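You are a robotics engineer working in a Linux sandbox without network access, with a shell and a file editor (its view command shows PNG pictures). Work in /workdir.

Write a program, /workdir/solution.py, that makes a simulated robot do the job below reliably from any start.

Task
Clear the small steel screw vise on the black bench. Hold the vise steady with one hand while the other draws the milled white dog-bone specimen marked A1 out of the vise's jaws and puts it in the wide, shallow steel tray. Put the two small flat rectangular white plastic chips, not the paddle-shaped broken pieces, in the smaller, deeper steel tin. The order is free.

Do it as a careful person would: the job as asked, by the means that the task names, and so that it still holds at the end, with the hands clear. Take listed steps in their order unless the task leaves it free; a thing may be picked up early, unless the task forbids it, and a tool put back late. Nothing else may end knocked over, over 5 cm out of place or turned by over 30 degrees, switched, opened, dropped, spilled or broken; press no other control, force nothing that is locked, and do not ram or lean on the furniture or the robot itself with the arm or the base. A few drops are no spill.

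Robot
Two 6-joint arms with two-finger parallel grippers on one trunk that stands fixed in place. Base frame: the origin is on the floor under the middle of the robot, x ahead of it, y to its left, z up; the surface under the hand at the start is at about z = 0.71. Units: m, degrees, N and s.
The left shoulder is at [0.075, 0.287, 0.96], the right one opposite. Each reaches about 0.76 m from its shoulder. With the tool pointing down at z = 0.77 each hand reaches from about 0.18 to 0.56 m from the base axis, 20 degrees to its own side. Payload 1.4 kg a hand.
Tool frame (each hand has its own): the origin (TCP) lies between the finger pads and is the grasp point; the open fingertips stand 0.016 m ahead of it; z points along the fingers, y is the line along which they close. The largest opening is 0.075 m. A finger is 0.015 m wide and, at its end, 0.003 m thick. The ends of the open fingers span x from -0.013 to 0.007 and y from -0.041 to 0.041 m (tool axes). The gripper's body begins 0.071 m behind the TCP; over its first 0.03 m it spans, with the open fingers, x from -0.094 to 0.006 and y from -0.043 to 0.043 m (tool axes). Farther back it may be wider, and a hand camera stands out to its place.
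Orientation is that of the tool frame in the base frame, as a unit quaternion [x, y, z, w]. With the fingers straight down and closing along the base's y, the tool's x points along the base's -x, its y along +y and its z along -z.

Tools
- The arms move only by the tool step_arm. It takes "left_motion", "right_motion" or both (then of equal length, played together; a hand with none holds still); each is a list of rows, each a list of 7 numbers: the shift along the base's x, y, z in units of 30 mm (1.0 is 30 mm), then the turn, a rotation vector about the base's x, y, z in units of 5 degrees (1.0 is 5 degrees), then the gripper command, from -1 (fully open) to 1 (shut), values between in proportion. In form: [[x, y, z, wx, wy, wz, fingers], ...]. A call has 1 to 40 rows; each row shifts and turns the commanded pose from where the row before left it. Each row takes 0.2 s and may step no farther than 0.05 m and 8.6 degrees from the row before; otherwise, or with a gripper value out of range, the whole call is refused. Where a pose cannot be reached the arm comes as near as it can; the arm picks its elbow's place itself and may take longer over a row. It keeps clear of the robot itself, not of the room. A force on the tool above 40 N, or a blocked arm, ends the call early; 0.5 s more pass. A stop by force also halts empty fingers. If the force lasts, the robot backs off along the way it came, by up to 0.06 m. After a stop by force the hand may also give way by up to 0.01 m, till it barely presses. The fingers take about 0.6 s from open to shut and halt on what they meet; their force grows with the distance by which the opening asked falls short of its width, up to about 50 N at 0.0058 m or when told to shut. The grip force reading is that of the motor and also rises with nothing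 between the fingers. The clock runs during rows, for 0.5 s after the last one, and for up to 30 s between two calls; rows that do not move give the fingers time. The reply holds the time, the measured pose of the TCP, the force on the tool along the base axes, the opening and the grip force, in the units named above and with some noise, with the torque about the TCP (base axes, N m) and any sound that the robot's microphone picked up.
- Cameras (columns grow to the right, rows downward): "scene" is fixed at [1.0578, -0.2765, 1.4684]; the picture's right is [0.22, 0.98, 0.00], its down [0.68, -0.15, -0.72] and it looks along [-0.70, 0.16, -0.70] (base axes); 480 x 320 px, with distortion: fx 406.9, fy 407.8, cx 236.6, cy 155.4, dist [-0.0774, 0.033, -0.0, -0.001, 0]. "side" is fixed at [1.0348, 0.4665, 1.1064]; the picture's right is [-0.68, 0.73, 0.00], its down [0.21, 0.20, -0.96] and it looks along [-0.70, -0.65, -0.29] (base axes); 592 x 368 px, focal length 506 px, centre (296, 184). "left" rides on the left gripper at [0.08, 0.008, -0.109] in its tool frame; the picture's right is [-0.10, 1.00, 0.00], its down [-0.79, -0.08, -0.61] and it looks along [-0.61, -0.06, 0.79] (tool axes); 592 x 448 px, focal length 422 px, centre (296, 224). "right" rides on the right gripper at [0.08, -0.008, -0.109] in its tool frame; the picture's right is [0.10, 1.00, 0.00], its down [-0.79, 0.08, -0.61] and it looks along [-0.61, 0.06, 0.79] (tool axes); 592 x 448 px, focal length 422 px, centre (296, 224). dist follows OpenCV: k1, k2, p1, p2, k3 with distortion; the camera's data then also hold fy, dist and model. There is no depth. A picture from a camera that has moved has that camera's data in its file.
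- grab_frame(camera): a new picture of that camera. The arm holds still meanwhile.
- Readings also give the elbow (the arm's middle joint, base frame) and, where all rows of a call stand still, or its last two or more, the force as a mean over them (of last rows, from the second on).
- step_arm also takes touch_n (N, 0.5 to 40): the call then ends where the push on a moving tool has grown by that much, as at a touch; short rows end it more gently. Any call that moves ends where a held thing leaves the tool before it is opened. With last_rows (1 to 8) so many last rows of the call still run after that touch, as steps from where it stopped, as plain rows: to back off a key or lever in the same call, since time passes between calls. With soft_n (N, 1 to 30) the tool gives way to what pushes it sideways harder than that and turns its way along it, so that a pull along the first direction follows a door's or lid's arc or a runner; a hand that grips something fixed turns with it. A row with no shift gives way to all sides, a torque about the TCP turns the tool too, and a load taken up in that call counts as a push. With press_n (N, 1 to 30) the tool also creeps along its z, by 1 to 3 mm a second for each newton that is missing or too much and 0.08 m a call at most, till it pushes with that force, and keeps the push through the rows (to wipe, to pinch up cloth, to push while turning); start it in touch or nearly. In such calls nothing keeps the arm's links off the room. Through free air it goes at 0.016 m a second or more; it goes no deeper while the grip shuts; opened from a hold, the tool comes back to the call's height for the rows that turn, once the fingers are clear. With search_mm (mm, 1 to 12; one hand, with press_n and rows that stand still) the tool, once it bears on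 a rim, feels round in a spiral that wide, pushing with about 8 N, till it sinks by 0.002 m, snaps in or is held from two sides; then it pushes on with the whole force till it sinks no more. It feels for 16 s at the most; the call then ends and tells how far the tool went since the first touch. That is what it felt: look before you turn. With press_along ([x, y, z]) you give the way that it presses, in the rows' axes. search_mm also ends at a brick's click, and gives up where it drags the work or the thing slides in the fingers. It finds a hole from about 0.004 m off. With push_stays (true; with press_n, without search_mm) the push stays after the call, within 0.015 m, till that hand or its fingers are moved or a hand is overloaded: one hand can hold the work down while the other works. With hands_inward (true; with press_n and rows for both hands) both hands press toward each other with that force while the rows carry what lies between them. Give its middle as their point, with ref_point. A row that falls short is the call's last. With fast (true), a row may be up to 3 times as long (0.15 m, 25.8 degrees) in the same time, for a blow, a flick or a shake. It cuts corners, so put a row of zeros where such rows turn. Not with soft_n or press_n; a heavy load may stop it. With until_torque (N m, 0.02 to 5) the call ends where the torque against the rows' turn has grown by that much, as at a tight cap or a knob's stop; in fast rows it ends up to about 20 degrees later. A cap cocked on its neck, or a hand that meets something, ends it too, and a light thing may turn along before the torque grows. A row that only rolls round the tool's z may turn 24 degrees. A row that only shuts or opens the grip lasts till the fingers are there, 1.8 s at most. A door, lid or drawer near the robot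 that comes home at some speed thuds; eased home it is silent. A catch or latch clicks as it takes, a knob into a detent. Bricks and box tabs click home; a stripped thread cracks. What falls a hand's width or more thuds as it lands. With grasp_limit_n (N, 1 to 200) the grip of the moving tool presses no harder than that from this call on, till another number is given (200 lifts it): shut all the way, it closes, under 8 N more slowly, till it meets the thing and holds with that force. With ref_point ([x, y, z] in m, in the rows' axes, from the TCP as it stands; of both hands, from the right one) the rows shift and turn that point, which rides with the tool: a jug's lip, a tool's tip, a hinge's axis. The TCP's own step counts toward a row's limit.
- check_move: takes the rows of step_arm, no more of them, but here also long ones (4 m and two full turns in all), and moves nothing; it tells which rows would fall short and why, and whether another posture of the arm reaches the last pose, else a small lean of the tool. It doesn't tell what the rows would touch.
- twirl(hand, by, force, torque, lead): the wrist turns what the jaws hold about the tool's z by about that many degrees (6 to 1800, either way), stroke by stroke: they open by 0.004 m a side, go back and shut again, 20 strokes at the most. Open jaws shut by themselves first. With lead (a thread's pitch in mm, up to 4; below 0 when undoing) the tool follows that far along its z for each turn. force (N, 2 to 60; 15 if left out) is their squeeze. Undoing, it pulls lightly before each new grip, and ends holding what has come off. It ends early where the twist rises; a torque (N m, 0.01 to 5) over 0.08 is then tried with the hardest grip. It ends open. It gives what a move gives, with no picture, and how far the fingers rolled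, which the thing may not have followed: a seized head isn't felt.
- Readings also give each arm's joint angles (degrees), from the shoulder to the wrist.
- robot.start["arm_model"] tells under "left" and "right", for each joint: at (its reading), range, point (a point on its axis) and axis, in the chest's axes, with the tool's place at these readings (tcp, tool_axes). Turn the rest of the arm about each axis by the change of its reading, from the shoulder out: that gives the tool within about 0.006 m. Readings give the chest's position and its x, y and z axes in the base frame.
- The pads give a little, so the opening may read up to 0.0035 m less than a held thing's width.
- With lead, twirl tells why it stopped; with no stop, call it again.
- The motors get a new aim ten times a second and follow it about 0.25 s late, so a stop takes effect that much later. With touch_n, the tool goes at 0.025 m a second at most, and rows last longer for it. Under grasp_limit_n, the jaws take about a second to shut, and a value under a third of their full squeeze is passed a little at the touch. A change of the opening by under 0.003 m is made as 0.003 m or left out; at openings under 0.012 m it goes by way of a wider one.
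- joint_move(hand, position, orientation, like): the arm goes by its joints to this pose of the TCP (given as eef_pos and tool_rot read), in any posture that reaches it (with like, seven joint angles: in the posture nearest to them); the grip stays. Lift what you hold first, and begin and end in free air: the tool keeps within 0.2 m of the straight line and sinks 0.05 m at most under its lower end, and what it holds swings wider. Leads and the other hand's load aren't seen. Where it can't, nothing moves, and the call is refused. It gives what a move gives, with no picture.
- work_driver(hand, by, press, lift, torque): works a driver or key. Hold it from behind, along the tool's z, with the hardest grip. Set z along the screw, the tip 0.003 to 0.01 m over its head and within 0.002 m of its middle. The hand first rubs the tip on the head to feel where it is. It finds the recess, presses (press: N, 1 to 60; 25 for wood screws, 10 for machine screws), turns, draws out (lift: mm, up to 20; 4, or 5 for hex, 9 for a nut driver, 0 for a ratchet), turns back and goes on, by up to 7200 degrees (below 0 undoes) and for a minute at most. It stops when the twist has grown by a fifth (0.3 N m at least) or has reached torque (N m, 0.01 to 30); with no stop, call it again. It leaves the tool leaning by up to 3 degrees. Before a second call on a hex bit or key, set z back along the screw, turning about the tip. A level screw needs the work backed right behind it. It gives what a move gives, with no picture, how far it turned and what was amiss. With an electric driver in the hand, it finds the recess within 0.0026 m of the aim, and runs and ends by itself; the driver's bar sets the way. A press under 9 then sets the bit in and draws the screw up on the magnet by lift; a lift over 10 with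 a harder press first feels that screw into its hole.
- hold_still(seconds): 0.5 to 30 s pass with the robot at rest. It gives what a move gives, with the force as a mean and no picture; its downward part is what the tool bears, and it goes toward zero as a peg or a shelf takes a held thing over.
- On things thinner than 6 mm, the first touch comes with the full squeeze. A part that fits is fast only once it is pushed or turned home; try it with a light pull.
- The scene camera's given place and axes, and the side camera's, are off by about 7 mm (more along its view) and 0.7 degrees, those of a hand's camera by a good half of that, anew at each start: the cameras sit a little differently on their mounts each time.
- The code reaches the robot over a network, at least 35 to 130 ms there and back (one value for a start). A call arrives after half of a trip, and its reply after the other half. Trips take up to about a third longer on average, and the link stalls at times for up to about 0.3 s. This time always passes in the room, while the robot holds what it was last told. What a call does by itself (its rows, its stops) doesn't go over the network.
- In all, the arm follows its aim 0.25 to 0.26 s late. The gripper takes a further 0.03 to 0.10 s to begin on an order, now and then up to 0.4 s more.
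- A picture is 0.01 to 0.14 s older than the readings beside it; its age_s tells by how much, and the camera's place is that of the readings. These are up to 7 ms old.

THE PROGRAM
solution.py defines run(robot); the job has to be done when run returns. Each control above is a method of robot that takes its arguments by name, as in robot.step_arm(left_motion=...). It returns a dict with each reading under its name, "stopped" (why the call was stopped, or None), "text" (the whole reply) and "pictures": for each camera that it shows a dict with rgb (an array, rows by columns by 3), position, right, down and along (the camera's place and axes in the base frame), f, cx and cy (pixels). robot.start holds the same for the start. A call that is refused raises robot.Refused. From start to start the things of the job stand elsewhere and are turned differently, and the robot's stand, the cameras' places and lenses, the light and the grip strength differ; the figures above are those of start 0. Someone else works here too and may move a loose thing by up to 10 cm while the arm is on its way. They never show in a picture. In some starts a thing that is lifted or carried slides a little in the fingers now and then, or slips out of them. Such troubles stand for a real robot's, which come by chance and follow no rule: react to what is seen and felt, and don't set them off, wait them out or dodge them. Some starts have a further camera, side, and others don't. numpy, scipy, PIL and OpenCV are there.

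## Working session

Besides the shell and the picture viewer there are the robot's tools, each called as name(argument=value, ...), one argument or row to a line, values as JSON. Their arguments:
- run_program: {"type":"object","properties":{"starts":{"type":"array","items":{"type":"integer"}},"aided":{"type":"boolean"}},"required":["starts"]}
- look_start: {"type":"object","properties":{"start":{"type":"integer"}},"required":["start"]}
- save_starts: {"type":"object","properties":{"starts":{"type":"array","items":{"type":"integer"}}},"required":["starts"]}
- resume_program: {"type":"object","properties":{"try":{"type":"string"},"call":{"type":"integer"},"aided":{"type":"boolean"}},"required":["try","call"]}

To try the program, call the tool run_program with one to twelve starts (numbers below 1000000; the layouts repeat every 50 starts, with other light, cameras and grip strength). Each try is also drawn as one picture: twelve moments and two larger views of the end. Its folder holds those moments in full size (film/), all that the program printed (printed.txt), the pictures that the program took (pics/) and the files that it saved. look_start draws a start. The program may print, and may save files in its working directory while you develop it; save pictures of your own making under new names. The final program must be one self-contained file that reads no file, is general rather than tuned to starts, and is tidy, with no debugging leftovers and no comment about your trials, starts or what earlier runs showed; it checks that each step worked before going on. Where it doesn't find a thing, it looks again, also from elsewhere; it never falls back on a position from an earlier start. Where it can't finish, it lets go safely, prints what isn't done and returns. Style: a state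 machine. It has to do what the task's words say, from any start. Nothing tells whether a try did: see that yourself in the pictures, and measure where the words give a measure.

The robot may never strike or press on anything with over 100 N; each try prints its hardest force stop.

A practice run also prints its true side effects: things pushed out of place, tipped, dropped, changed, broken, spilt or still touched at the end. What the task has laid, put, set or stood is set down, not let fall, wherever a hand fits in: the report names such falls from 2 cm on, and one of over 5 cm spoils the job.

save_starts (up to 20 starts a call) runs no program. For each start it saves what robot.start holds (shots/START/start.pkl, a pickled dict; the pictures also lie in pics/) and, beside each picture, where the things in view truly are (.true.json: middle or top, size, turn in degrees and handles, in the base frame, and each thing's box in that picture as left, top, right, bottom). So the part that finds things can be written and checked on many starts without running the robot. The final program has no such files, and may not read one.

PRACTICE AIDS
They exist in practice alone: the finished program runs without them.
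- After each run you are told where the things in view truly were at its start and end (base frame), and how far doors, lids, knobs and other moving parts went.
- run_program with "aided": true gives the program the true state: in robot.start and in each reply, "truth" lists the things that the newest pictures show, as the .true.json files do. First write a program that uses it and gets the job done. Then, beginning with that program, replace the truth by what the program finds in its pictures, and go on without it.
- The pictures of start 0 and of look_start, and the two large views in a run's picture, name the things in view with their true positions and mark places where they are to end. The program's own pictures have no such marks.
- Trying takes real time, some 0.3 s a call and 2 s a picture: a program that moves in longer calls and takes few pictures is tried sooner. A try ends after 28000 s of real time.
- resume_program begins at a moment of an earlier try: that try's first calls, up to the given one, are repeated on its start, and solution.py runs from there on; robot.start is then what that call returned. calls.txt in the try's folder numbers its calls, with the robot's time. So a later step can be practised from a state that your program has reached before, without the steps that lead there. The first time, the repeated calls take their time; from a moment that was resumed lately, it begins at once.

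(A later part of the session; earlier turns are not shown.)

```bash
cd /workdir && cat src/e_plan.py src/f_move.py
```

```text
# ----------------------------------------------------------------------------------- planning

def handle(x, y, z, closing, skew, lean, width, depth, cost):
    """Where the pads may close on a thing: ranges of x, y and z (mm), the direction of closing and
    how far the hand may be skewed and leant against it (degrees), the width there, how far the
    fingertips reach past the point (mm), and a cost that ranks the handles."""
    return [np.array([x, y, z, (-skew, skew), (-62, 62), (-lean, lean), (8, 20)]
                     + [(value, value) for value in (closing + flip, width, depth, cost)], float)
            for flip in (0, 180)]


HANDLES = {
    VISE: handle((22, 22), (50.5, 50.5), (31, 38), 0, 3, 4, 30, 8, 0.0)         # bracket's sides
    + handle((12, 32), (50.5, 50.5), (37, 40), 90, 5, 12, 8.6, 4, 0.6)          # bracket's faces
    + handle((21, 21), (-30, -30), (33, 37), 0, 90, 4, 24.6, 7, 0.1)            # post
    + handle((-30, -20), (2.5, 2.5), (30, 30), 90, 3, 40, 26, 6, 0.1)           # stem
    + handle((14, 14), (-49, 50), (10, 12), 0, 3, 4, 46, 4, 0.6),               # base plate
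    CHIP: handle((-9, 9), (0, 0), (0, 0), 90, 22, 0, 18, 0, 0.0)
    + handle((0, 0), (-2, 2), (0, 0), 0, 14, 0, 30, 0, 0.3),
    LYING: handle((-45, -28), (0, 0), (0, 0), 90, 22, 0, 20, 0, 0.0)
    + handle((28, 45), (0, 0), (0, 0), 90, 22, 0, 20, 0, 0.0),
    **{shape: handle((-47, -27), (0, 0), (z + 2, z + 6), 90, 28, 22, 2, 6, 0.0)
       + handle((27, 47), (0, 0), (z + 2, z + 6), 90, 28, 22, 2, 6, 0.0)
       for shape, z in ((STANDING, 10), (CLAMPED, 30))}}
UNFIT = 30.0
HOVER = 0.05
FLOOR = 0.004
MIDDLE = on_bench(np.array([0.44, 0.0, 0.0]))


class Plan(namedtuple("Plan", "pose opening width cost sample pull", defaults=[None])):
    """A hand pose with the fingers' opening, the width they will meet, the cost, the sample that
    the search found it by, and for a drag the pull. The fields may hold a whole batch."""

    def first(self):
        return Plan(pick(self.pose, 0), *(field[0] for field in self[1:5]))


def evolve(cost, samples, rng, rounds=10):
    """Random search in the unit cube that narrows down on its best samples; gives them, best first."""
    costs = cost(samples)
    for spread in np.geomspace(0.15, 0.015, rounds):
        best = np.argsort(costs)[:24]
        children = np.repeat(samples[best], 10, 0)
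        children += spread * rng.normal(size=children.shape) * (rng.random(children.shape) < 0.6)
        children = np.clip(children, 0, 0.999)
        samples, costs = np.vstack([samples[best], children]), np.r_[costs[best], cost(children)]
    return samples[np.argsort(costs)]


def shortfall(value, wanted, least):
    """No cost above the wanted value, a cost of 3 at the least, and a prohibitive one below it."""
    lack = np.maximum(wanted - value, 0) / (wanted - least)
    return 3 * np.minimum(lack, 1) ** 2 + (lack > 1) * (UNFIT + lack)


def separation(spheres, others, lift=0.0):
    """How near an arm comes to the other arm, on a way up by lift."""
    a, b = (np.float32(centres - BENCH * UP) for centres, _ in (spheres, others))
    squares = dot(a, a)[..., None] + dot(b, b)[..., None, :] - 2 * a @ np.swapaxes(b, -1, -2)
    below = b[..., None, :, 2] - a[..., 2:]
    squares += (below - np.clip(below, 0, lift)) ** 2 - below ** 2
    return (np.sqrt(np.maximum(squares, 0)) - np.float32(spheres[1][:, None] + others[1])).min((-1, -2))


def closeness(spheres, others):
    return shortfall(separation(spheres, others, 0.12), 0.045, 0.012)


def from_shoulder(hand, points):
    return np.linalg.norm((points - shoulder(hand))[..., :2], axis=-1)


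def unlike(poses, near):
    """The cost of departing from an earlier plan."""
    if near is None:
        return 0
    return (3 * np.minimum(np.linalg.norm(turn_between(near.pose.R, poses.R), axis=-1), 0.4)
            + 20 * np.minimum(np.linalg.norm(poses.p - near.pose.p, axis=-1), 0.03))


def seeded(samples, near):
    return samples if near is None else np.vstack([near.sample, samples])


class Planner:
    """Chooses hand poses that can be reached and that keep clear of everything."""

    def __init__(self, world):
        self.world = world
        self.rng = np.random.default_rng(0)
        self.crowded_from = np.inf

    def gaps(self, centres, radii, but):
        """How far spheres are from the things."""
        gap = np.full(centres.shape[:-1], 0.05)
        low = centres[..., 2] - radii < BENCH + 0.075
        for thing in self.world.things(but):
            near = low & (np.abs(centres - thing.pose.p).max(-1) < thing.shape.radius + 0.07)
            gap[near] = np.minimum(gap[near], thing.distance(centres[near]) - (radii + 0 * gap)[near])
        return gap

    def pose_cost(self, hand, poses, opening, others=None, but=None):
        """What speaks against poses that the hand comes down to from above."""
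        joints, spare = inverse(hand, poses)
        spare = np.minimum(spare, inverse(hand, shifted(poses, HOVER * UP))[1])
        cost = shortfall(spare, 0.025, 0.005) + 0.1 * joints[:, 5] ** 2
        good = np.flatnonzero(cost < UNFIT)
        cost[cost >= UNFIT] += 10 * UNFIT
        centres, radii = arm_spheres(hand, pick(poses, good), (opening + 0 * cost)[good])
        gap = np.min([self.gaps(centres + lift * UP, radii, but) for lift in (0, 0.015, 0.035)], 0)
        height = centres[..., 2] - radii - BENCH
        crowded = np.minimum(centres[..., 0] + radii - self.crowded_from, 0.1 - height)
        cost[good] += (shortfall(gap[:, :FINGER_COUNT].min(1), 0.008, 0.001)
                       + shortfall(height[:, ABOVE_PADS].min(1), 0.012, 0.004)
                       + shortfall(np.minimum(gap, height)[:, FINGER_COUNT:].min(1), 0.02, 0.003)
                       + 100 * np.maximum(crowded[:, FINGER_COUNT:], 0).max(1))
        if others is not None:
            cost[good] += closeness((centres, radii), others)
        return cost

    def grips(self, hand, name, samples, others=None, near=None):
        """The grips on a thing that samples of the unit cube stand for."""
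        thing = self.world.thing(name)
        flat = thing.shape in (CHIP, LYING)
        table = np.array(HANDLES[thing.shape])
        low, high = np.moveaxis(table[(samples[:, 0] * len(table)).astype(int)], -1, 0)
        values = low + (high - low) * np.pad(samples[:, 1:], ((0, 0), (0, 4)))
        x, y, z, skew, tilt, lean, play, closing, width, depth, rank = values.T
        R = thing.pose.R @ tool_turn((closing - 90 + skew) * DEG, tilt * DEG, lean * DEG)
        pad = np.c_[np.clip(tilt / 5, -4, 4) * flat, 0 * depth, 1000 * FINGERTIP - depth] / 1000
        poses = Pose(to_base(thing.pose, values[:, :3] / 1000) - (R @ pad[..., None])[..., 0], R)
        opening = (width + play) / 1000
        cost = self.pose_cost(hand, poses, opening, others) + rank + unlike(poses, near)
        cost += (tilt / (45 if flat else 70)) ** 2 + ((20 - play) / 8) ** 2
        if thing.shape is not VISE:
            shut = finger_centres(poses, width / 1000)
            cost += shortfall(self.gaps(shut, FINGERS[:, 3], name).min(1), 0.008, 0.002)
            cost += (skew / 16) ** 2 + (lean / 16) ** 2
            cost += ((np.abs(x) - 33 * (thing.shape is not CHIP)) / 10) ** 2
        return Plan(poses, opening, width / 1000, cost, samples)

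    def grip(self, hand, name, others=None, near=None, to=None):
        """The best grip on a thing. With near, one like that earlier plan is preferred; with to,
        the hand must be able to keep it when the thing is at that place."""
        def grips(samples):
            plan = self.grips(hand, name, samples, others, near)
            if to is None:
                return plan
            there = carried(plan.pose, self.world.thing(name).pose, on_bench(to))
            return plan._replace(cost=plan.cost + self.pose_cost(hand, there, plan.opening, but=name))

        samples = seeded(self.rng.random((3000, 8)), near)
        return grips(evolve(lambda v: grips(v).cost, samples, self.rng)[:1]).first()

    def hold(self, hand, near=None):
        """A grip on the vise, chosen together with the other hand's grip on the specimen."""
        def holds(v):
            return self.grips(hand, "vise", v, near=near)

        def draws(v):
            return self.grips(OTHER[hand], "specimen", v)

        def cost(v):
            hold, draw = holds(v[:, :8]), draws(v[:, 8:])
            return hold.cost + draw.cost + closeness(arm_spheres(OTHER[hand], draw.pose, draw.opening),
                                                     arm_spheres(hand, hold.pose, hold.opening))

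        halves = []
        for grips in (holds, draws):
            samples = self.rng.random((8000, 8))
            costs = grips(samples).cost
            fit = np.argsort(costs)[:max(30, (costs < UNFIT).sum())]
            halves.append(samples[self.rng.choice(fit, 3000)])
        samples = np.hstack(halves)
        kinds = (samples[:, 0] * len(HANDLES[VISE])).astype(int)
        best = np.vstack([evolve(cost, samples[kinds == kind], self.rng, 3)[:24] for kind in set(kinds)])
        best = evolve(cost, seeded(best, near), self.rng, 14)[:1]
        return holds(best[:, :8])._replace(cost=cost(best), sample=best).first()

    def search(self, poses, cost, low, high, near=None):
        """The best parameters within bounds, and a plan with their pose and cost."""
        def values(samples):
            return low + (high - low) * samples

        samples = seeded(self.rng.random((3000, len(low))), near)
        best = evolve(lambda v: cost(values(v)), samples, self.rng)[:1]
        return values(best)[0], Plan(pick(poses(values(best)), 0), 0.0, 0.0, cost(values(best))[0], best[0])

    def setdown(self, hand, name, load, others, spared, near=None):
        """A hand pose that sets the load down inside a container, away from the spared points;
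        with no container named, on bare bench where the other hand can take it over."""
        opening, level = load.width + 0.012, BENCH + FLOOR * bool(name) + 0.004
        tips = np.array([(x, y * opening / 2, FINGERTIP) for x in (-0.006, 0.006) for y in (-1, 1)])
        if name:
            box = self.world.thing(name)
            frame, inner = box.pose, (box.shape.box_middle + box.shape.box_half).max(0)[:2] - 0.007
        else:
            frame, inner = MIDDLE, np.array([0.12, 0.12])

        def poses(v):
            R = tool_turn(v[:, 2], v[:, 3], v[:, 4])
            p = to_base(frame, v[:, :3] * [1, 1, 0]) - R @ load.points.mean(0)
            p[:, 2] = level - (np.vstack([load.points, tips]) @ R[:, 2].T).min(0)
            return Pose(p, R)

        def cost(v):
            candidates = poses(v)
            placed = to_base(candidates, load.points)
            total = self.pose_cost(hand, candidates, opening, others) + unlike(candidates, near)
            if name:
                total += shortfall((inner - np.abs(box.local(placed)[..., :2])).min((1, 2)), 0.02, 0.004)
            else:
                total += shortfall(self.world.room(placed).min(1), 0.045, 0.015)
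                total += 30 * np.maximum(from_shoulder(OTHER[hand], placed.mean(1)) - 0.45, 0)
            total += shortfall(level - placed[..., 2].mean(1), -0.011, -0.018)
            total += 6 * (1 - candidates.R[:, 2] @ load.up) + 0.3 * dot(v[:, :2], v[:, :2] / inner ** 2)
            for point in spared:
                total += 30 * np.maximum(0.035 - np.linalg.norm((placed.mean(1) - point)[:, :2], axis=1), 0)
            return total

        limits = np.r_[inner, np.pi, 62 * DEG, 30 * DEG]
        return self.search(poses, cost, -limits, limits, near)[1]

    def drag(self, hand, name, near=None):
        """Where shut fingertips can press on a thing to pull it into the open, and the pull."""
        thing = self.world.thing(name)
        top = thing.shape.box_middle[0] + thing.shape.box_half[0]
        outline = to_base(thing.pose, thing.shape.points[::3])
        spots = np.maximum(top[:2] - 0.005, 0)

        def poses(v):
            R = tool_turn(v[:, 2], v[:, 3], v[:, 4])
            spot = to_base(thing.pose, np.c_[v[:, :2], top[2] + 0.003 + 0 * v[:, 0]])
            tip = np.outer(np.clip(0.02 * v[:, 3], -0.006, 0.006), [1, 0, 0]) + FINGERTIP * UP
            return Pose(spot - (R @ tip[..., None])[..., 0], R)

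        def cost(v):
            start, pull = poses(v), heading(v[:, 5]) * v[:, 6:]
            total = unlike(start, near) + dot(v[:, 3:5], v[:, 3:5]) + dot(v[:, :2], v[:, :2] / top[:2] ** 2)
            total += np.max([self.pose_cost(hand, shifted(start, share * pull), 0.0)
                             for share in (0, 0.25, 0.6, 1)], 0)
            for other in self.world.things(name):
                least = min(other.distance(outline).min(), 0.003)
                gap = [other.distance(outline + share * pull[:, None]).min(1) for share in (0.25, 0.6, 1)]
                total += shortfall(np.min(gap, 0), least + 0.006, least - 0.001)
            end = thing.pose.p + pull
            total += 100 * np.maximum(0.035 - self.world.room(end), 0) + 10 * v[:, 6]
            return total + 40 * np.maximum(from_shoulder(hand, end) - 0.54, 0)

        limits = np.r_[spots, np.pi, 62 * DEG, 50 * DEG, np.pi]
        best, plan = self.search(poses, cost, np.r_[-limits, 0.03], np.r_[limits, 0.08], near)
        return plan._replace(pull=heading(best[5]) * best[6])

    def viewpoint(self, hand, thing, name, stance, others, load):
        """A hand pose, turned much like a stance, from which its camera has a clear view of a thing."""
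        target, nearest = thing.pose.p, 0.245 + 1.2 * thing.shape.radius
        own = np.arctan2(*(target - shoulder(hand))[1::-1])
        points = to_base(thing.pose, thing.shape.points[::len(thing.shape.points) // 7])

        def poses(v):
            R = tool_turn(own + v[:, 0], v[:, 1], v[:, 2])
            return Pose(target - v[:, 3:] * (R @ CAMERA_AIM) - R @ CAMERA_PLACE[hand], R)

        def cost(v):
            candidates = poses(v)
            sight = -candidates.R @ CAMERA_AIM
            total = self.pose_cost(hand, candidates, WIDEST, others) + 10 * (v[:, 3] - nearest)
            total += np.square(v[:, :3] - stance) @ [1.5, 4, 4] + shortfall(sight[:, 2], STEEP + 0.15, STEEP + 0.02)
            if thing.shape.upright:
                total += 15 * np.maximum(0.5 - np.abs(sight @ thing.pose.R[:, 1]), 0)
            for other in self.world.fixtures(name):
                total += 8 * other.hides(points, target + v[:, 3:] * sight).mean(1)
            along = np.clip(sight @ (others[0] - target).T, 0, v[:, 3:])
            aside = np.linalg.norm(others[0] - target - along[..., None] * sight[:, None], axis=-1) - others[1]
            total += 5 * np.clip(1 - aside.min(1) / thing.shape.radius, 0, 1)
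            if load:
                total += 20 * (1 - candidates.R[:, 2] @ load.up)
                total += shortfall(to_base(candidates, load.points)[..., 2].min(1) - BENCH, 0.12, 0.1)
            return total + shortfall(candidates.p[:, 2] - BENCH, 0.14, 0.125)

        return self.search(poses, cost, np.r_[np.array([-100, -25, -30]) * DEG, nearest],
                           np.r_[np.array([100, 35, 30]) * DEG, nearest + 0.15])[1]


# ------------------------------------------------------------------------------------- moving

CRUISE = BENCH + 0.135
PARKED = {hand: Pose(np.array([0.17, 0.52 * side, 0.93]), tool_turn(np.pi / 2 * side, 0.0, 0.0))
          for hand, side in SIDE.items()}
STILL = [0.0] * 6


def alike(a, b, within):
    return (np.linalg.norm((a.p - b.p)[:2]) < within
            and np.linalg.norm(turn_between(a.R, b.R)) < 10 * DEG)


class Arms:
    """Moves the hands to true poses, allowing for the joints' errors and friction."""

    def __init__(self, robot, world):
        self.robot, self.world, self.reading = robot, world, robot.start
        self.asked = dict.fromkeys(HANDS, WIDEST)

    def joints(self, hand):
        R = Rotation.from_quat(self.reading[hand + "_tool_rot"]).as_matrix()
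        return inverse(hand, Pose(np.array(self.reading[hand + "_eef_pos"], float), R))[0]

    def pose(self, hand):
        return forward(hand, self.joints(hand) + self.world.joint_error(hand))[0]

    def opening(self, hand):
        return self.reading[hand + "_grip_width"]

    def grips_something(self, hand):
        return self.asked[hand] == 0 and self.opening(hand) > 0.0006

    def spheres(self, hand):
        return arm_spheres(hand, self.pose(hand), self.opening(hand))

    def view(self, camera):
        picture = self.robot.grab_frame(camera=camera)["pictures"][camera]
        return View(camera, picture, {hand: self.joints(hand) for hand in HANDS},
                    {hand: self.opening(hand) for hand in HANDS})

    def path(self, hand, start, end, pace):
        """Poses to command between two true poses: even in the joints, and never sagging."""
        first, last = (inverse(hand, pose)[0] - self.world.joint_error(hand) for pose in (start, end))
        last = np.clip(last, JOINT_LOW, JOINT_HIGH)
        for count in range(1, 200):
            path = forward(hand, np.linspace(first, last, count + 1))[0]
            line = np.linspace(path.p[0], path.p[-1], count + 1)
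            path.p[:, 2] = np.maximum(path.p[:, 2], line[:, 2])
            if alike(start, end, 0.09):
                path = Pose(line, path.R)
            if np.linalg.norm(rows_of(path).reshape(-1, 3), axis=1).max() <= pace:
                break
        return path

    def play(self, rows, rest=1, **options):
        """Plays rows for one or both hands, with the fingers as they were last asked."""
        length = max(map(len, rows.values())) + rest
        padded = {hand: [[*map(float, row), 1 - 2 * self.asked[hand] / WIDEST]
                         for row in [*own, *[STILL] * (length - len(own))]] for hand, own in rows.items()}
        for begin in range(0, length, 40):
            motions = {hand + "_motion": own[begin:begin + 40] for hand, own in padded.items()}
            try:
                self.reading = self.robot.step_arm(**motions, **options)
            except self.robot.Refused as refusal:
                raise Setback(f"a move was refused: {refusal}") from refusal
            if self.reading["stopped"]:
                raise Setback(f"a move was {self.reading['stopped']}")

    def fingers(self, hand, opening, **options):
        self.asked[hand] = float(opening)
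        self.play({hand: []}, rest=3, **options)

    def slide(self, hand, goal, pace=0.65, **options):
        self.play({hand: rows_of(self.path(hand, self.pose(hand), goal, pace))}, **options)

    def rise(self, hand):
        """Lifts the hand straight up to cruising height, the first part with care."""
        start = self.pose(hand)
        for step in (0.02, 0.04, 1, 1):
            height = self.pose(hand).p[2]
            if height > CRUISE - 0.012:
                return
            self.slide(hand, shifted(start, (min(height + step, CRUISE) - start.p[2]) * UP))

    def passes_clear(self, hand, start, end):
        """Whether the way between two poses keeps clear of the other arm."""
        joints = np.linspace(inverse(hand, start)[0], inverse(hand, end)[0], 25)
        spheres = arm_spheres(hand, forward(hand, joints)[0], max(self.opening(hand), self.asked[hand]))
        apart = separation(spheres, self.spheres(OTHER[hand]))
        return apart.min() > min(0.025, apart[0] - 0.003, apart[-1] - 0.003)

    def travel(self, hand, goal):
        """Takes a hand up, across above everything on the bench, and down to its goal."""
        self.rise(hand)
        start, above = self.pose(hand), shifted(goal, max(CRUISE - goal.p[2], 0) * UP)
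        aside = [-0.04, 0.13 * SIDE[hand], 0.02]
        for stops in ([above], [shifted(start, aside), shifted(above, aside), above]):
            if all(self.passes_clear(hand, *leg) for leg in zip([start] + stops, stops)):
                break
        else:
            raise Setback(f"the other arm is in the {hand} hand's way")
        for stop in stops:
            self.slide(hand, stop, 0.8 if self.grips_something(hand) else 1.4, rest=2)
        if goal.p[2] < CRUISE:
            self.slide(hand, goal, rest=2)

    def park(self, hand):
        if np.linalg.norm(self.pose(hand).p - PARKED[hand].p) > 0.08:
            self.travel(hand, PARKED[hand])

    def descend(self, hand, goal, touch=False):
        """Lowers the hand to a pose in shrinking steps; with touch, on until it rests on something.
        The joints are soft, so steps that the hand does not follow only build up a light push.
        Tells whether it got there."""
        bottom = goal.p[2] - 0.012 * touch
        mark, push, lag = np.inf, 0.0, 0.0
        for _ in range(30):
            now = self.pose(hand).p
            height, aside = now[2] - goal.p[2], np.linalg.norm((now - goal.p)[:2])
            if now[2] < mark - 0.002:
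                mark, push = now[2], 0.0
            step = np.clip(0.4 * height, 0.004, 0.015)
            blocked = push > (0.011 if height < 0.008 else 0.018 + step) or lag > 0.038
            if blocked or now[2] < bottom + 0.0015 and aside < 0.003:
                break
            aim = max(now[2] - step * (aside < 0.0025 + 0.15 * abs(height)), bottom)
            self.slide(hand, shifted(goal, (aim - goal.p[2]) * UP))
            push += now[2] - aim
            lag = max(lag + self.pose(hand).p[2] - aim, 0)
        error = self.pose(hand).p - goal.p
        return error[2] < 0.011 and np.linalg.norm(error[:2]) < 0.006


def rows_of(path):
    """The steps along a path in step_arm's units."""
    return np.c_[np.diff(path.p, axis=0) / 0.03, turn_between(path.R[:-1], path.R[1:]) / (5 * DEG)]
```

```bash
cd /workdir && python3 tools/sum.py '024_start24' | cut -c1-220 | head -120
```

```text
024_start24 p3Lvs p4Lvs p5Lvs p6Lvs p8Lnc p9Lnc p10Ln p11Lnc p12Rv7s7n26c18 p13Rvsn p14Rvs p16Rt p17Rt p18Rsct p19Rt 
  hold_vise specr#38 p20Lv5 (581 -42 36.7 y-2 l-30 t39) s1.3/1.3/1.2 w26 o46 c11.2 sp68 d(-1 -1 0) w26.9 g18 
  take specr#51 p21Rv6s7 (692 -49 22.3 y19 l17 t49) s1.6/1.4/1.2 w2 o22 c8.8 sp8 d(0 -1 -2) w0.0 g40 !!the right hand's fingers did not close on the specimen!! p22Rvncc p23Rvncs p24Rvs p25Rt4 p26Rctc4s p27Rt 
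  drag specr#85 p28Rv4s6 p29Rvs p30Rvs p31Rv7c4s 
  drag specr#122 p32Rv p33Rvcs 
  take chipl#149 p34Lnc (505 48 16.2 y36 l0 t13) s1.3/1.2/1.2 w18 o38 c0.2 sp29 d(0 1 2) w17.2 g16 put chipl#168 p35Ln4 
  take chipl#186 p36Lc6 (556 167 16.0 y-115 l0 t-2) s1.3/1.2/1.3 w18 o38 c0.3 sp29 d(0 1 1) w17.2 g17 put chipl#206 p37Ln p38Rv8s 
  drag specr#226 p39Rvs4 p40Rv9ns 
  drag specr#250 p41Rvs p42Rv7ns 
  drag specr#269 p43Rvs p44Rv7n4s 
  drag specr#292 p45Rs p46Rv4ns 
  drag specr#314 p47Rvs 
  check_vise specr#335 p48Lv5 
  return_vise specr#338 p49Rv (562 -32 39.0 y-42 l11 t24) s1.3/1.2/1.0 w26 o46 c0.4 sp30 d(0 0 -0) w27.3 g18 
  check_vise specr#358 p50Lv 
  finish specr#361
```

```bash
cd /workdir && ls runs/024_start24 runs/024_start24/film | head -60; grep -n "" runs/024_start24/dev.txt | sed -n 1,400p | grep -n -E "take|p2[0-3]|descend|lower|close" | cut -c1-260 | head -40
```

```text
runs/024_start24:
calls.txt
dev.txt
film
film.png
log.pkl
o03.jpg
o04.jpg
o05.jpg
o06.jpg
o08.jpg
o09.jpg
o10.jpg
o11.jpg
o12.jpg
o13.jpg
o14.jpg
o16.jpg
o17.jpg
o18.jpg
o19.jpg
o20.jpg
o21.jpg
o22.jpg
o23.jpg
o24.jpg
o25.jpg
o26.jpg
o27.jpg
o28.jpg
o29.jpg
o30.jpg
o31.jpg
o32.jpg
o33.jpg
o34.jpg
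o35.jpg
o36.jpg
o37.jpg
o38.jpg
o39.jpg
o40.jpg
o41.jpg
o42.jpg
o43.jpg
o44.jpg
o45.jpg
o46.jpg
o47.jpg
o48.jpg
o49.jpg
o50.jpg
pics
printed.txt
solution.py

runs/024_start24/film:
00_0s.png
01_20s.png
02_56s.png
61:61:STATE take specimen right #51
77:77:SETBACK the right hand's fingers did not close on the specimen
194:194:STATE take chip 2 left #149
243:243:STATE take chip 1 left #186
295:295:   PLAN drag right specimen (678 -42 19.2 y9 l32 t45) s1.8/1.9/1.2 w[-23. -40.] o0 c12.3 sp22 1.8s
297:297:   PLAN drag left specimen (667 -23 18.2 y41 l-42 t36) s2.6/2.8/1.5 w[-26.  70.] o0 c47.2 sp23 1.9s
299:299:   PLAN drag right specimen (680 -40 19.9 y9 l25 t47) s1.8/1.9/1.2 w[-22. -49.] o0 c12.0 sp21 1.9s
330:330:   PLAN drag right specimen (680 -39 20.1 y9 l21 t48) s1.5/1.5/1.2 w[-39. -63.] o0 c9.5 sp22 1.9s
332:332:   PLAN drag left specimen (669 -18 18.0 y32 l-45 t25) s2.1/1.9/1.4 w[-25.  30.] o0 c46.5 sp21 1.9s
334:334:   PLAN drag right specimen (680 -38 20.2 y9 l20 t48) s1.5/1.5/1.2 w[-42. -67.] o0 c9.4 sp22 1.8s
339:339:   PLAN drag right specimen (681 -38 20.2 y9 l20 t48) s1.5/1.4/1.1 w[-42. -68.] o0 c9.4 sp21 1.7s
360:360:   PLAN drag right specimen (679 -40 19.1 y6 l32 t45) s1.5/1.5/1.2 w[-44. -64.] o0 c9.6 sp23 1.8s
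364:364:   PLAN drag right specimen (678 -41 19.4 y6 l31 t44) s1.5/1.5/1.2 w[-47. -65.] o0 c9.5 sp21 1.7s
369:369:   PLAN drag right specimen (679 -41 19.6 y6 l30 t44) s1.4/1.2/1.1 w[-43. -55.] o0 c9.9 sp20 1.8s
394:394:   PLAN drag right specimen (690 -39 17.0 y-36 l50 t20) s1.3/1.3/1.2 w[-30. -58.] o0 c12.3 sp23 1.8s
```

```bash
cd /workdir && cat tools/rec.py; cat src/a_model.py
```

```text
# ---- dev recorder
import pickle,time,traceback,functools
np.set_printoptions(precision=3,suppress=True,linewidth=220)
_F=open('dev.txt','w');_LOG=[];_IM=[];_S={'clock':0,'n':0}
def _p(*a):print(*a,file=_F,flush=True)
_KIND={'lower grip':'vise','steel sample tray':'tray','scrap tin':'tin','plastic offcut':'chip','dog-bone specimen':'specimen'}
def _tp(T):
    out=[]
    for t in T or []:
        k=_KIND.get(t['name'])
        if not k:continue
        c=np.array(t['centre'][:2]);y=t['yaw']*DEG
        if k=='vise':y+=np.pi/2
        if k=='specimen':
            o=[u for u in T if u['name']=='specimen half']
            if o:d=np.array(o[0]['centre'][:2])-c;y=np.arctan2(d[1],d[0]);c=c+d/2
            else:y=y+np.pi/2 if t['tilt']>45 else y+np.pi;c=c+.025*heading(np.array(y))[:2]
        out.append((k,np.r_[c,y]))
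    return out
def _d(P):
    a=Rotation.from_matrix(P.R@np.diag([-1.,1,-1])).as_euler('ZXY')/DEG
    return '(%.0f %.0f %.1f y%.0f l%.0f t%.0f)'%(P.p[0]*1e3,P.p[1]*1e3,(P.p[2]-BENCH)*1e3,a[0],a[1],-a[2])
class _Rec:
    def __init__(s,robot):s.robot=robot;s.start=robot.start;s.Refused=robot.Refused;s.r=robot.start
    def step_arm(s,**k):
        r=s.r=s.robot.step_arm(**k);_S['n']+=1;_S['clock']=r['clock'];A=_S['job'].arms;old=A.reading;A.reading=r
        for h in HANDS:
            if h+'_motion' in k:
                m=np.array(k[h+'_motion']);_p('      #%d %.0fs %s n%d d%s -> %s w%.1f g%.0f F%s'%(_S['n'],r['clock'],h[0],len(m),np.round(m[:,:3].sum(0)*30,1),_d(A.pose(h)),r[h+'_grip_width']*1e3,r[h+'_gripper_force'],np.round(r[h+'_contact_force'])),r['stopped'] or '',r.get('sound') or '')
        A.reading=old
        return r
    def grab_frame(s,camera):
        r=s.robot.grab_frame(camera=camera);_S['n']+=1;_S['pic']=r['pictures'][camera];_S['truth']=r.get('truth')
        _LOG.append(({k:v for k,v in s.r.items() if k not in('pictures','truth','arm_model')},camera,r['pictures'][camera],r.get('truth'),_S['n']));return r
    def __getattr__(s,n):return getattr(s.robot,n)
def _wrap(cls,name,after):
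    f=getattr(cls,name)
    @functools.wraps(f)
    def g(self,*a,**k):
        t=time.time();r=f(self,*a,**k);after(self,r,a,time.time()-t);return r
    setattr(cls,name,g)
def _obs(w,seen,a,t):
    v=a[0];TP=_tp(_S['truth']);out=''
    for n in w.shapes:
        e=[(w.filter[n]-p) for k,p in TP if k==kind_of(n)];tag=n+{LYING:'L',CLAMPED:'C'}.get(w.shapes[n],'')
        if n in seen:
            out+=' '+tag+'[%.0f %.0f %.0f]'%(*w.filter[n][:2]*1e3,w.filter[n][2]/DEG)
            if n in _S['pred']:out+='i%.0f'%(1e3*np.linalg.norm((seen_from(w.camera(v),w.thing(n).pose).p-_S['pred'][n])[:2]))
            if e:e=min(e,key=lambda e:np.hypot(*e[:2]));out+='e(%.0f %.0f %.0f)'%(e[0]*1e3,e[1]*1e3,wrap(e[2],w.shapes[n].period)/DEG)
        else:out+=' -'+tag
    _p('   PIC %d #%d %s%s  %.1fs'%(len(_LOG)-1,_S['n'],v.name,out,t))
    im=np.ascontiguousarray(_S['pic']['rgb'][...,::-1]).copy();cam=w.camera(v)
    for n in w.shapes:
        th=w.thing(n);o,sh=w.visible(v,th,n)
        for u in v.project(cam,to_base(th.pose,o[0]))[sh]:cv2.circle(im,(int(u[0]*8),int(u[1]*8)),7,(0,220,0) if n in seen else (0,0,255),-1,cv2.LINE_AA,3)
    cv2.putText(im,'%d %s #%d'%(len(_LOG)-1,v.name,_S['n']),(4,22),0,.8,(0,255,255),2);cv2.imwrite('o%02d.jpg'%(len(_LOG)-1),im)
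_o=World.observe
def _observe(w,v,wanted):
    _LOG[-1]+=((w.filter.names.copy(),w.filter.mean.copy(),w.filter.cov.copy(),{n:[k for k in'VISE TRAY TIN CHIP STANDING LYING CLAMPED'.split() if globals()[k] is s][0] for n,s in w.shapes.items()},set(wanted)),)
    w.filter.reset('wobble',WOBBLE_SIGMA);_S['pred']={n:seen_from(w.camera(v),w.thing(n).pose).p for n in w.shapes};return _o(w,v,wanted)
World.observe=_observe
_wrap(World,'observe',_obs)
_wrap(World,'leads',lambda w,r,a,t:_p('   LEADS',a[0].name,a[1],np.round(r,3).tolist()))
def _sig(P,hand,name,pose):
    w=P.world;name=name if name in w.shapes else 'vise';i=w.filter.index(hand+' joints',name);q=inverse(hand,pose)[0]
    def f(x):return seen_from(on_bench(w.filter[name]+x[6:]),forward(hand,q+x[:6])[0]).p
    J=np.array([(f(1e-5*e)-f(0*e))/1e-5 for e in np.eye(9)]).T
    return 's%.1f/%.1f/%.1f'%tuple(1e3*np.sqrt(np.diag(J@w.filter.cov[np.ix_(i,i)]@J.T)))
_wrap(World,'calibrate',lambda w,r,a,t:_p('   CAL',a[0].name,r,w.filter[a[0].name][:3]*1e3))
for _n in('grip','hold','setdown','drag'):
    _wrap(Planner,_n,lambda P,g,a,t,n=_n:_p('   PLAN',n,a[0],a[1] if n!='hold' else '',_d(g.pose),_sig(P,a[0],a[1] if n!='hold' else 'vise',g.pose),'w%s o%.0f c%.1f sp%.0f %.1fs'%(round(g.width*1e3) if n!='drag' else np.round(g.pull[:2]*1e3),g.opening*1e3,g.cost,inverse(a[0],g.pose)[1]*1e3,t)))
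def _state(n):
    f=getattr(Job,n)
    @functools.wraps(f)
    def g(self):
        _p('STATE',n,self.name,self.hand,'#%d'%_S['n'])
        try:return f(self)
        except Setback as e:_p('SETBACK',e);raise
    setattr(Job,n,g)
for _n in 'calibrate choose locate assign hold_vise take put put_back hand_over let_go recover finish drag inspect check_vise return_vise'.split():
    if hasattr(Job,_n):_state(_n)
def run(robot):
    job=_S['job']=Job(_Rec(robot))
    try:job.run()
    except Exception:_p(traceback.format_exc());print('CRASH',traceback.format_exc()[-300:])
    finally:pickle.dump(_LOG,open('log.pkl','wb'))
"""Clears the screw vise: the specimen goes into the tray, the two chips into the tin.

The things are found by fitting their outlines to the camera pictures. The same fits feed a
Kalman filter that learns how far each arm truly is from its readings. Grips are chosen by
sampling hand poses against an arm model, and a state machine carries them out and checks them.
Lengths are in metres and angles in radians unless a name or comment says otherwise.
"""
from collections import Counter, namedtuple

import cv2
import numpy as np
from scipy.spatial.transform import Rotation

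BENCH = 0.71
UP = np.array([0.0, 0.0, 1.0])
HANDS = ("left", "right")
SIDE = {"left": 1, "right": -1}
OTHER = {"left": "right", "right": "left"}
DEG = np.pi / 180

Pose = namedtuple("Pose", "p R")


class Setback(Exception):
    """A step did not work out and has to be tried anew."""


def unit(v):
    return v / np.maximum(np.linalg.norm(v, axis=-1, keepdims=True), 1e-9)


def dot(a, b):
    return (a * b).sum(-1)


def turn(vector):
    """Rotation matrix (or matrices) of a rotation vector."""
    return Rotation.from_rotvec(vector).as_matrix()


def turn_between(start, end):
    """Rotation vector that takes one orientation to another."""
    return Rotation.from_matrix(end @ np.swapaxes(start, -1, -2)).as_rotvec()


def heading(angle):
    return np.stack([np.cos(angle), np.sin(angle), 0 * angle], -1)


def wrap(angle, period=2 * np.pi):
    return (angle + period / 2) % period - period / 2


def shifted(pose, shift):
    return Pose(pose.p + shift, pose.R)


def pick(poses, index):
    return Pose(poses.p[index], poses.R[index])


def to_base(pose, points):
    """Points given in the frame of a pose (or of many poses), in the base frame."""
    return points @ np.swapaxes(pose.R, -1, -2) + pose.p[..., None, :]


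def seen_from(frame, pose):
    """A pose given in the frame of another."""
    back = np.swapaxes(frame.R, -1, -2)
    return Pose((back @ (pose.p - frame.p)[..., None])[..., 0], back @ pose.R)


def carried(pose, start, end):
    """Where a pose goes when it rides with a frame from start to end."""
    inner = seen_from(start, pose)
    return Pose(end.p + inner.p @ end.R.T, end.R @ inner.R)


# ---------------------------------------------------------------------------------- the robot

UPPER_ARM, FOREARM, WRIST_LINK = 0.264, np.hypot(0.245, 0.06), 0.074
FOREARM_BEND = np.arctan2(0.06, 0.245)
SHOULDER_OFFSET = 0.02
WRIST_TO_TCP = np.array([0.044, 0.0, 0.1663])
JOINT_LOW = np.array([-140, -80, 14, -85, 6, -113]) * DEG
JOINT_HIGH = np.array([165, 112, 168, 85, 174, 113]) * DEG
FINGERTIP = 0.016
WIDEST = 0.075
CAMERA_PLACE = {hand: np.array([0.08, 0.008 * side, -0.109]) for hand, side in SIDE.items()}
CAMERA_AIM = unit(np.array([-0.385, 0.0, 0.923]))

# Spheres (x, y, z, radius in the tool frame) that cover one shut finger, and the rest of a hand.
FINGER = np.array([(x, r, z, r) for z, r, row in (
    (0.014, 0.002, (0.004, -0.004)), (0.007, 0.003, (0.003, -0.004, -0.011)),
    (-0.002, 0.0045, (0.002, -0.009, -0.019)), (-0.014, 0.0065, (0.0, -0.015, -0.029)),
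    (-0.028, 0.009, (-0.002, -0.022, -0.042)), (-0.046, 0.012, (-0.005, -0.03, -0.052)),
    (-0.054, 0.012, (-0.08,))) for x in row])
PALM = np.array([(x, y, -0.068, 0.014) for x in (-0.008, -0.032, -0.056, -0.08)
                 for y in (-0.029, 0.0, 0.029)])
HOUSING = np.array([(-0.082, 0, -0.095, 0.017), (0.087, 0, -0.118, 0.021)]
                   + [(-0.044, 0, z, 0.031) for z in (-0.095, -0.12, -0.145, -0.17, -0.19)]
                   + [(x, 0, -0.118, 0.007) for x in (0.0, 0.02, 0.04, 0.06)])
FINGERS = np.vstack([FINGER, FINGER * [1, -1, 1, 1]])
FINGER_COUNT = len(FINGERS)
ABOVE_PADS = np.flatnonzero(FINGERS[:, 2] < -0.01)


def shoulder(hand):
    return np.array([0.06, 0.3 * SIDE[hand], 0.96])


def forward(hand, q):
    """Tool pose at joint angles q, with the elbow, the two wrist points and the wrist's axis."""
    side = SIDE[hand]
    swing, lift, bend, pitch, yaw, roll = np.moveaxis(q, -1, 0)[..., None]
    out = heading(-side * swing[..., 0])
    across = np.cross(UP, out)

    def in_plane(angle):
        return out * np.sin(angle) + UP * np.cos(angle)

    elbow = shoulder(hand) + SHOULDER_OFFSET * out + UPPER_ARM * in_plane(lift)
    first = elbow + FOREARM * in_plane(lift + bend - FOREARM_BEND)
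    link = in_plane(lift + bend + pitch)
    second = first + WRIST_LINK * link
    axis = np.cross(link, across)
    z = link * np.sin(yaw) - side * across * np.cos(yaw)
    y = np.cross(axis, z) * np.cos(roll) - side * axis * np.sin(roll)
    R = np.stack([np.cross(y, z), y, z], -1)
    return Pose(second + R @ WRIST_TO_TCP, R), (elbow, first, second, axis)


def inverse(hand, pose):
    """Joint angles for a tool pose, and how much reach is to spare (below 0: not reachable)."""
    side = SIDE[hand]
    wrist = pose.p - pose.R @ WRIST_TO_TCP - shoulder(hand)
    swing = np.arctan2(wrist[..., 1], wrist[..., 0])
    out = heading(swing)
    across = np.cross(UP, out)
    x, y, z = np.moveaxis(pose.R, -1, 0)
    link = unit(z - across * dot(z, across)[..., None])
    axis = np.cross(link, across)
    first = wrist - SHOULDER_OFFSET * out - WRIST_LINK * link
    span = np.linalg.norm(first, axis=-1)

    def corner(a, b, opposite):
        return np.arccos(np.clip((a * a + b * b - opposite ** 2) / (2 * a * b), -1, 1))

    lift = np.arctan2(dot(first, out), first[..., 2]) - corner(UPPER_ARM, span, FOREARM)
    bend = np.pi - corner(UPPER_ARM, FOREARM, span) + FOREARM_BEND
    pitch = wrap(np.arctan2(dot(link, out), link[..., 2]) - lift - bend)
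    yaw = np.pi / 2 + side * np.arcsin(np.clip(dot(z, across), -1, 1))
    roll = -side * np.arctan2(dot(y, axis), -dot(x, axis))
    q = np.stack([-side * swing, lift, bend, pitch, yaw, roll], -1)
    slack = np.minimum(q - JOINT_LOW, JOINT_HIGH - q)[..., [0, 1, 3, 4, 5]].min(-1)
    return q, np.minimum(UPPER_ARM + FOREARM - span, 0.2 * slack)


def finger_centres(pose, opening):
    spread = np.sign(FINGERS[:, 1:2]) * [0, 0.5, 0] * np.asarray(opening)[..., None, None]
    return to_base(pose, FINGERS[:, :3] + spread)


def arm_spheres(hand, pose, opening):
    """Centres and radii of the spheres that cover fingers, hand and forearm, in that order."""
    body = np.vstack([PALM, HOUSING])
    elbow, first, second, axis = forward(hand, inverse(hand, pose)[0])[1]
    links = [second + 0.062 * axis, 0.6 * first + 0.4 * second + 0.05 * axis]
    links += [first + (elbow - first) * share for share in np.linspace(0, 1, 6)]
    centres = [finger_centres(pose, opening), to_base(pose, body[:, :3]), np.stack(links, -2)]
    return np.concatenate(centres, -2), np.r_[FINGERS[:, 3], body[:, 3], 0.036, 0.035, [0.043] * 6]


def tool_turn(yaw, tilt, lean):
    """Fingers down and closing along y, turned by yaw, with the closing line raised by lean and
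    the fingers swung about it by tilt, away from the hand's camera."""
    angles = np.stack([yaw, lean, -tilt], -1)
    return Rotation.from_euler("ZXY", angles).as_matrix() @ np.diag([-1.0, 1.0, -1.0])
```

```bash
cd /workdir && sed -n 40,135p runs/024_start24/dev.txt | cut -c1-200
```

```text
      #37 70s r n16 d[ 48.1 213.8  -2.7] -> (467 -260 203.9 y-54 l-4 t19) w74.9 g0 F[-4. -1. -1.]  
   PIC 19 #38 right -vise -specimen -tin -chip 1 tray[530 -390 128]i3e(12 4 0)  0.6s
STATE assign None None #38
   PLAN hold left  (580 -41 36.6 y-2 l-31 t40) s2.1/2.0/1.6 w26 o46 c11.0 sp71 2.6s
   PLAN hold right  (580 -49 36.0 y2 l26 t48) s1.8/1.9/1.8 w26 o46 c114.1 sp128 3.2s
STATE hold_vise specimen right #38
      #39 80s r n15 d[-296.6 -251.    17.3] -> (171 -522 215.4 y-90 l-1 t1) w74.9 g0 F[ 2. -3.  1.]  
   PLAN hold left  (580 -41 36.6 y-2 l-31 t40) s2.1/2.0/1.6 w26 o46 c11.0 sp71 2.5s
      #40 88s l n28 d[ 405.3 -560.7  -86. ] -> (576 -42 137.8 y-2 l-31 t40) w46.0 g0 F[-5.  3.  1.]  
      #41 90s l n5 d[  3.6   1.4 -51.1] -> (581 -44 89.3 y-2 l-31 t40) w46.0 g0 F[-2.  1.  1.]  
      #42 91s l n3 d[-1.5  3.  -2.6] -> (582 -42 88.3 y-3 l-31 t40) w46.0 g0 F[ 0. -1.  1.]  
   PIC 20 #43 left vise[617 -48 360]i5e(10 5 0) -specimen -tin -chip 1 -tray  0.5s
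   PLAN hold left  (581 -42 36.7 y-2 l-30 t39) s1.3/1.3/1.2 w26 o46 c11.2 sp68 2.5s
      #44 95s l n3 d[-0.8 -1.2  1.1] -> (580 -39 84.1 y-2 l-30 t39) w46.0 g0 F[-4.  1. -1.]  
      #45 96s l n2 d[  1.1  -2.4 -15. ] -> (578 -40 68.3 y-2 l-30 t38) w46.0 g0 F[-5.  4.  0.]  
      #46 97s l n2 d[  2.4  -1.4 -12.7] -> (582 -42 58.3 y-3 l-30 t40) w46.0 g0 F[-2.  2.  1.]  
      #47 98s l n2 d[-1.8  0.8 -8.6] -> (581 -43 50.7 y-2 l-30 t39) w46.0 g0 F[-3.  1.  3.]  
      #48 99s l n2 d[-0.8  0.9 -5.6] -> (582 -43 48.4 y-3 l-31 t40) w46.0 g0 F[-0.  1.  3.]  
      #49 100s l n2 d[-1.7  1.2 -4.7] -> (580 -41 42.1 y-2 l-30 t39) w46.0 g0 F[-2.  2.  2.]  
      #50 101s l n2 d[ 0.7 -0.2 -4. ] -> (578 -40 34.4 y-2 l-30 t38) w46.0 g0 F[-5.  3.  3.]  
      #51 104s l n3 d[0. 0. 0.] -> (580 -43 36.8 y-3 l-30 t39) w26.9 g18 F[-3.  2.  2.]  
STATE take specimen right #51
   PLAN grip right specimen (690 -49 22.4 y18 l16 t49) s2.1/2.4/1.9 w2 o22 c8.6 sp10 0.4s
      #52 110s r n27 d[521.6 461.6 -88. ] -> (692 -51 139.4 y18 l16 t48) w21.8 g0 F[8. 2. 0.]  
      #53 112s r n6 d[ -2.1   0.9 -66.9] -> (692 -49 80.0 y18 l16 t49) w21.8 g0 F[-4. -1.  1.]  
      #54 113s r n3 d[-1.7 -0.4 -7.6] -> (690 -49 72.9 y18 l16 t49) w21.8 g0 F[2. 1. 1.]  
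   PIC 21 #55 right vise[619 -48 359]i6e(12 4 2) specimen[729 -46 359]i7e(10 7 4) -tin -chip 1 -tray  0.7s
   PLAN grip right specimen (692 -49 22.3 y19 l17 t49) s1.6/1.4/1.2 w2 o22 c8.8 sp8 0.7s
      #56 115s r n3 d[2.5 1.7 3.3] -> (691 -50 69.1 y18 l16 t49) w21.8 g0 F[-8. -3.  1.]  
      #57 116s r n2 d[  1.1   0.6 -15. ] -> (691 -49 54.4 y19 l17 t48) w21.8 g0 F[-0.  0.  2.]  
      #58 117s r n2 d[  1.6  -0.8 -12.8] -> (691 -48 39.6 y19 l17 t48) w21.8 g0 F[-7. -1.  3.]  
      #59 118s r n2 d[ 1.7 -0.9 -6.9] -> (693 -48 34.4 y19 l17 t49) w21.8 g0 F[0. 1. 0.]  
      #60 119s r n2 d[-1.1 -0.9 -4.8] -> (693 -48 32.2 y19 l17 t49) w21.8 g0 F[-6. -2.  3.]  
      #61 120s r n2 d[-1.  -0.9 -4. ] -> (694 -49 30.6 y19 l17 t49) w21.8 g0 F[-0.  0.  1.]  
      #62 121s r n2 d[-1.9 -0.5 -3.9] -> (692 -49 24.3 y19 l17 t49) w21.8 g0 F[-1. -1.  1.]  
      #63 122s r n2 d[ 0.6 -0.2 -2. ] -> (692 -50 21.1 y19 l17 t48) w21.8 g0 F[-6. -3.  2.]  
      #64 124s r n3 d[0. 0. 0.] -> (692 -50 20.6 y19 l17 t49) w0.0 g40 F[-7. -1.  2.]  
SETBACK the right hand's fingers did not close on the specimen
STATE recover specimen right #64
STATE let_go specimen right #64
      #65 125s r n3 d[-0.1 -0.  20. ] -> (688 -52 21.6 y18 l17 t47) w0.0 g40 F[ 6.  1. -4.]  
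      #66 127s r n4 d[ 4.6  1.6 39.8] -> (694 -50 65.7 y19 l17 t49) w0.0 g40 F[ 5.  2. -2.]  
      #67 128s r n5 d[-0.8  0.2 69.2] -> (691 -51 128.9 y19 l17 t48) w0.0 g40 F[ 5.  3. -2.]  
      #68 131s r n10 d[ -32.  -149.1   -0.3] -> (663 -201 134.2 y18 l16 t48) w0.0 g40 F[ 7.  0. -2.]  
      #69 132s l n3 d[0. 0. 0.] -> (581 -42 37.2 y-3 l-30 t39) w39.8 g0 F[-1.  1.  1.]  
      #70 133s l n3 d[ 0. -0. 20.] -> (576 -39 38.9 y-2 l-30 t38) w39.8 g0 F[ 6. -3. -4.]  
      #71 135s l n4 d[ 5.4 -3.1 39.9] -> (581 -40 77.0 y-2 l-30 t39) w39.8 g0 F[-1.  0. -3.]  
      #72 136s l n4 d[ 0.4 -2.  57.9] -> (581 -41 133.9 y-3 l-30 t39) w39.8 g0 F[ 0.  1. -3.]  
      #73 142s l n28 d[-404.6  561.2   88.2] -> (176 519 232.2 y90 l-1 t1) w39.8 g0 F[4. 3. 1.]  
STATE choose specimen right #73
STATE locate specimen right #73
      #74 145s r n8 d[-142.5  111.4   31.7] -> (519 -85 163.1 y27 l-0 t20) w74.5 g0 F[ 0.  1. -2.]  
   PIC 22 #75 right vise[618 -47 358]i2e(11 5 1) tin[623 328 124]i0e(5 5 -0) chip 1[556 165 65]i1e(7 5 1) -tray chip 2[506 46 37]e(9 4 1)  0.7s
      #76 148s r n8 d[ 31.2 -44.5  -2.2] -> (552 -131 163.2 y67 l-8 t20) w74.5 g0 F[ 0.  1. -2.]  
   PIC 23 #77 right vise[617 -47 358]i2e(10 5 1) tin[623 328 124]i1e(5 5 0) -chip 1 -tray chip 2[507 47 37]i1e(10 5 1) specimenL[725 -19 18]e(11 8 1)  0.8s
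      #78 153s r n15 d[-40.5  95.5  -2.1] -> (512 -37 167.3 y-15 l9 t20) w74.5 g0 F[-4. -2. -0.]  
   PIC 24 #79 right vise[617 -47 358]i2e(10 5 1) -tin -chip 1 -tray -chip 2 specimenL[724 -19 18]i2e(10 8 1)  0.4s
      #80 156s r n12 d[ -78.8 -323.2   66.1] -> (438 -365 229.3 y-11 l-0 t8) w74.5 g0 F[ 6. -1.  1.]  
   PIC 25 #81 right -vise -tin -chip 1 tray[531 -391 129]i4e(13 3 1) -chip 2 -specimenL  0.7s
      #82 160s r n9 d[ -18.8 -111.7  -22.6] -> (418 -477 213.2 y34 l5 t19) w74.5 g0 F[-3.  2. -0.]  
   PIC 26 #83 right -vise -tin chip 1[557 166 65]i3e(8 6 1) tray[531 -390 129]i3e(13 4 1) chip 2[506 47 37]i4e(9 5 1) specimenL[725 -20 17]i3e(37 -11 -79)  0.5s
      #84 165s r n16 d[ 52.5 211.7  -5.4] -> (470 -258 207.6 y-56 l-3 t19) w74.5 g0 F[-1. -2.  1.]  
   PIC 27 #85 right -vise -tin -chip 1 tray[532 -391 129]i2e(14 3 1) -chip 2 -specimenL  0.6s
STATE assign specimen right #85
   PLAN hold left  (579 -39 35.2 y-3 l-32 t52) s1.7/1.7/1.3 w26 o46 c81.1 sp102 3.0s
   PLAN drag right specimen (691 -37 20.6 y21 l12 t49) s1.8/2.2/1.7 w[ -9. -60.] o0 c15.9 sp5 1.9s
   PLAN hold right  (586 -46 38.8 y-2 l19 t22) s1.4/1.6/1.5 w26 o46 c151.7 sp30 2.0s
   PLAN drag left specimen (710 -6 15.9 y2 l-45 t55) s1.9/1.8/1.4 w[-9. 46.] o0 c50.6 sp14 2.0s
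STATE drag specimen right #85
   PLAN drag right specimen (691 -37 20.6 y21 l12 t49) s1.8/2.2/1.7 w[-12. -61.] o0 c15.8 sp5 2.0s
      #86 182s r n24 d[225.9 221.8 -77.7] -> (693 -41 139.8 y20 l12 t50) w0.0 g0 F[-12.  -4.   1.]  
      #87 183s r n6 d[ -2.7   4.2 -69. ] -> (690 -35 71.8 y21 l12 t49) w0.0 g0 F[-6. -3.  2.]  
      #88 185s r n3 d[ 0.6 -1.5 -1.2] -> (691 -35 68.6 y21 l12 t49) w0.0 g0 F[-7. -3.  1.]  
   PIC 28 #89 right vise[617 -46 358]i4e(10 6 1) -tin -chip 1 -tray -chip 2 specimenL[727 -18 17]i6e(13 9 -0)  0.2s
   PLAN drag right specimen (685 -37 20.0 y20 l23 t48) s1.5/1.5/1.2 w[  6. -42.] o0 c21.1 sp5 2.1s
      #90 188s r n3 d[ 0.1  0.  19.9] -> (686 -38 63.1 y20 l12 t47) w0.0 g0 F[ 5.  2. -2.]  
      #91 190s r n4 d[ 4.8  2.2 39.8] -> (690 -36 106.7 y21 l12 t49) w0.0 g0 F[-1.  0. -1.]  
      #92 191s r n3 d[ 1.3  0.1 28.3] -> (694 -35 140.9 y21 l12 t50) w0.0 g0 F[ 4.  1. -3.]  
      #93 192s r n4 d[-8.5 -1.6 -6.4] -> (685 -34 140.8 y21 l22 t48) w0.0 g0 F[-6. -2.  1.]  
      #94 194s r n6 d[ -0.1  -2.9 -70.7] -> (684 -37 72.9 y20 l23 t47) w0.0 g0 F[-7. -2.  1.]  
      #95 195s r n3 d[ 1.8  0.4 -2.9] -> (689 -36 75.2 y21 l23 t49) w0.0 g0 F[-7. -2.  2.]  
   PIC 29 #96 right vise[617 -46 357]i3e(10 6 0) -tin -chip 1 -tray -chip 2 specimenL[727 -18 17]i3e(13 8 -0)  0.2s
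   PLAN drag right specimen (691 -37 20.7 y18 l12 t49) s1.5/1.2/1.1 w[-14. -71.] o0 c16.7 sp6 2.5s
      #97 198s r n3 d[ 0.   0.  19.9] -> (683 -37 70.9 y20 l23 t46) w0.0 g0 F[-0.  0. -2.]  
      #98 200s r n4 d[ 5.5  2.7 39.8] -> (690 -33 115.7 y21 l23 t49) w0.0 g0 F[ 7.  2. -2.]  
      #99 201s r n2 d[-2.2 -0.9 19.3] -> (689 -34 134.6 y21 l23 t49) w0.0 g0 F[ 6.  2. -2.]  
      #100 202s r n4 d[ 1.4 -3.5  1. ] -> (690 -38 135.4 y17 l12 t49) w0.0 g0 F[ 2. -0. -1.]  
      #101 204s r n6 d[  0.1   0.5 -64.6] -> (693 -37 91.1 y18 l12 t51) w0.0 g0 F[-5. -1.  2.]  
      #102 205s r n4 d[ -2.7  -0.3 -20.3] -> (691 -37 68.1 y18 l12 t49) w0.0 g0 F[-8. -3.  2.]  
   PIC 30 #103 right vise[617 -46 358]i2e(10 6 1) -tin -chip 1 -tray -chip 2 specimenL[727 -18 17]i3e(13 9 -1)  0.3s
   PLAN drag right specimen (693 -34 20.5 y18 l13 t50) s1.5/1.3/1.1 w[-10. -73.] o0 c16.2 sp5 1.9s
      #104 209s r n3 d[1.7 4.3 2.4] -> (694 -35 71.1 y17 l12 t50) w0.0 g0 F[1. 0. 2.]  
      #105 210s r n2 d[ -0.2   1.4 -15. ] -> (693 -35 54.4 y17 l12 t49) w0.0 g0 F[-6. -2.  1.]  
      #106 211s r n2 d[  0.5   1.5 -13.6] -> (695 -33 44.5 y17 l13 t50) w0.0 g0 F[-2. -1.  2.]  
      #107 212s r n2 d[-1.3 -0.  -9.5] -> (694 -32 37.2 y18 l13 t51) w0.0 g0 F[-3. -2.  1.]  
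      #108 213s r n2 d[-1.1 -1.9 -6.6] -> (692 -33 25.0 y18 l13 t50) w0.0 g0 F[-6. -2.  2.]  
```

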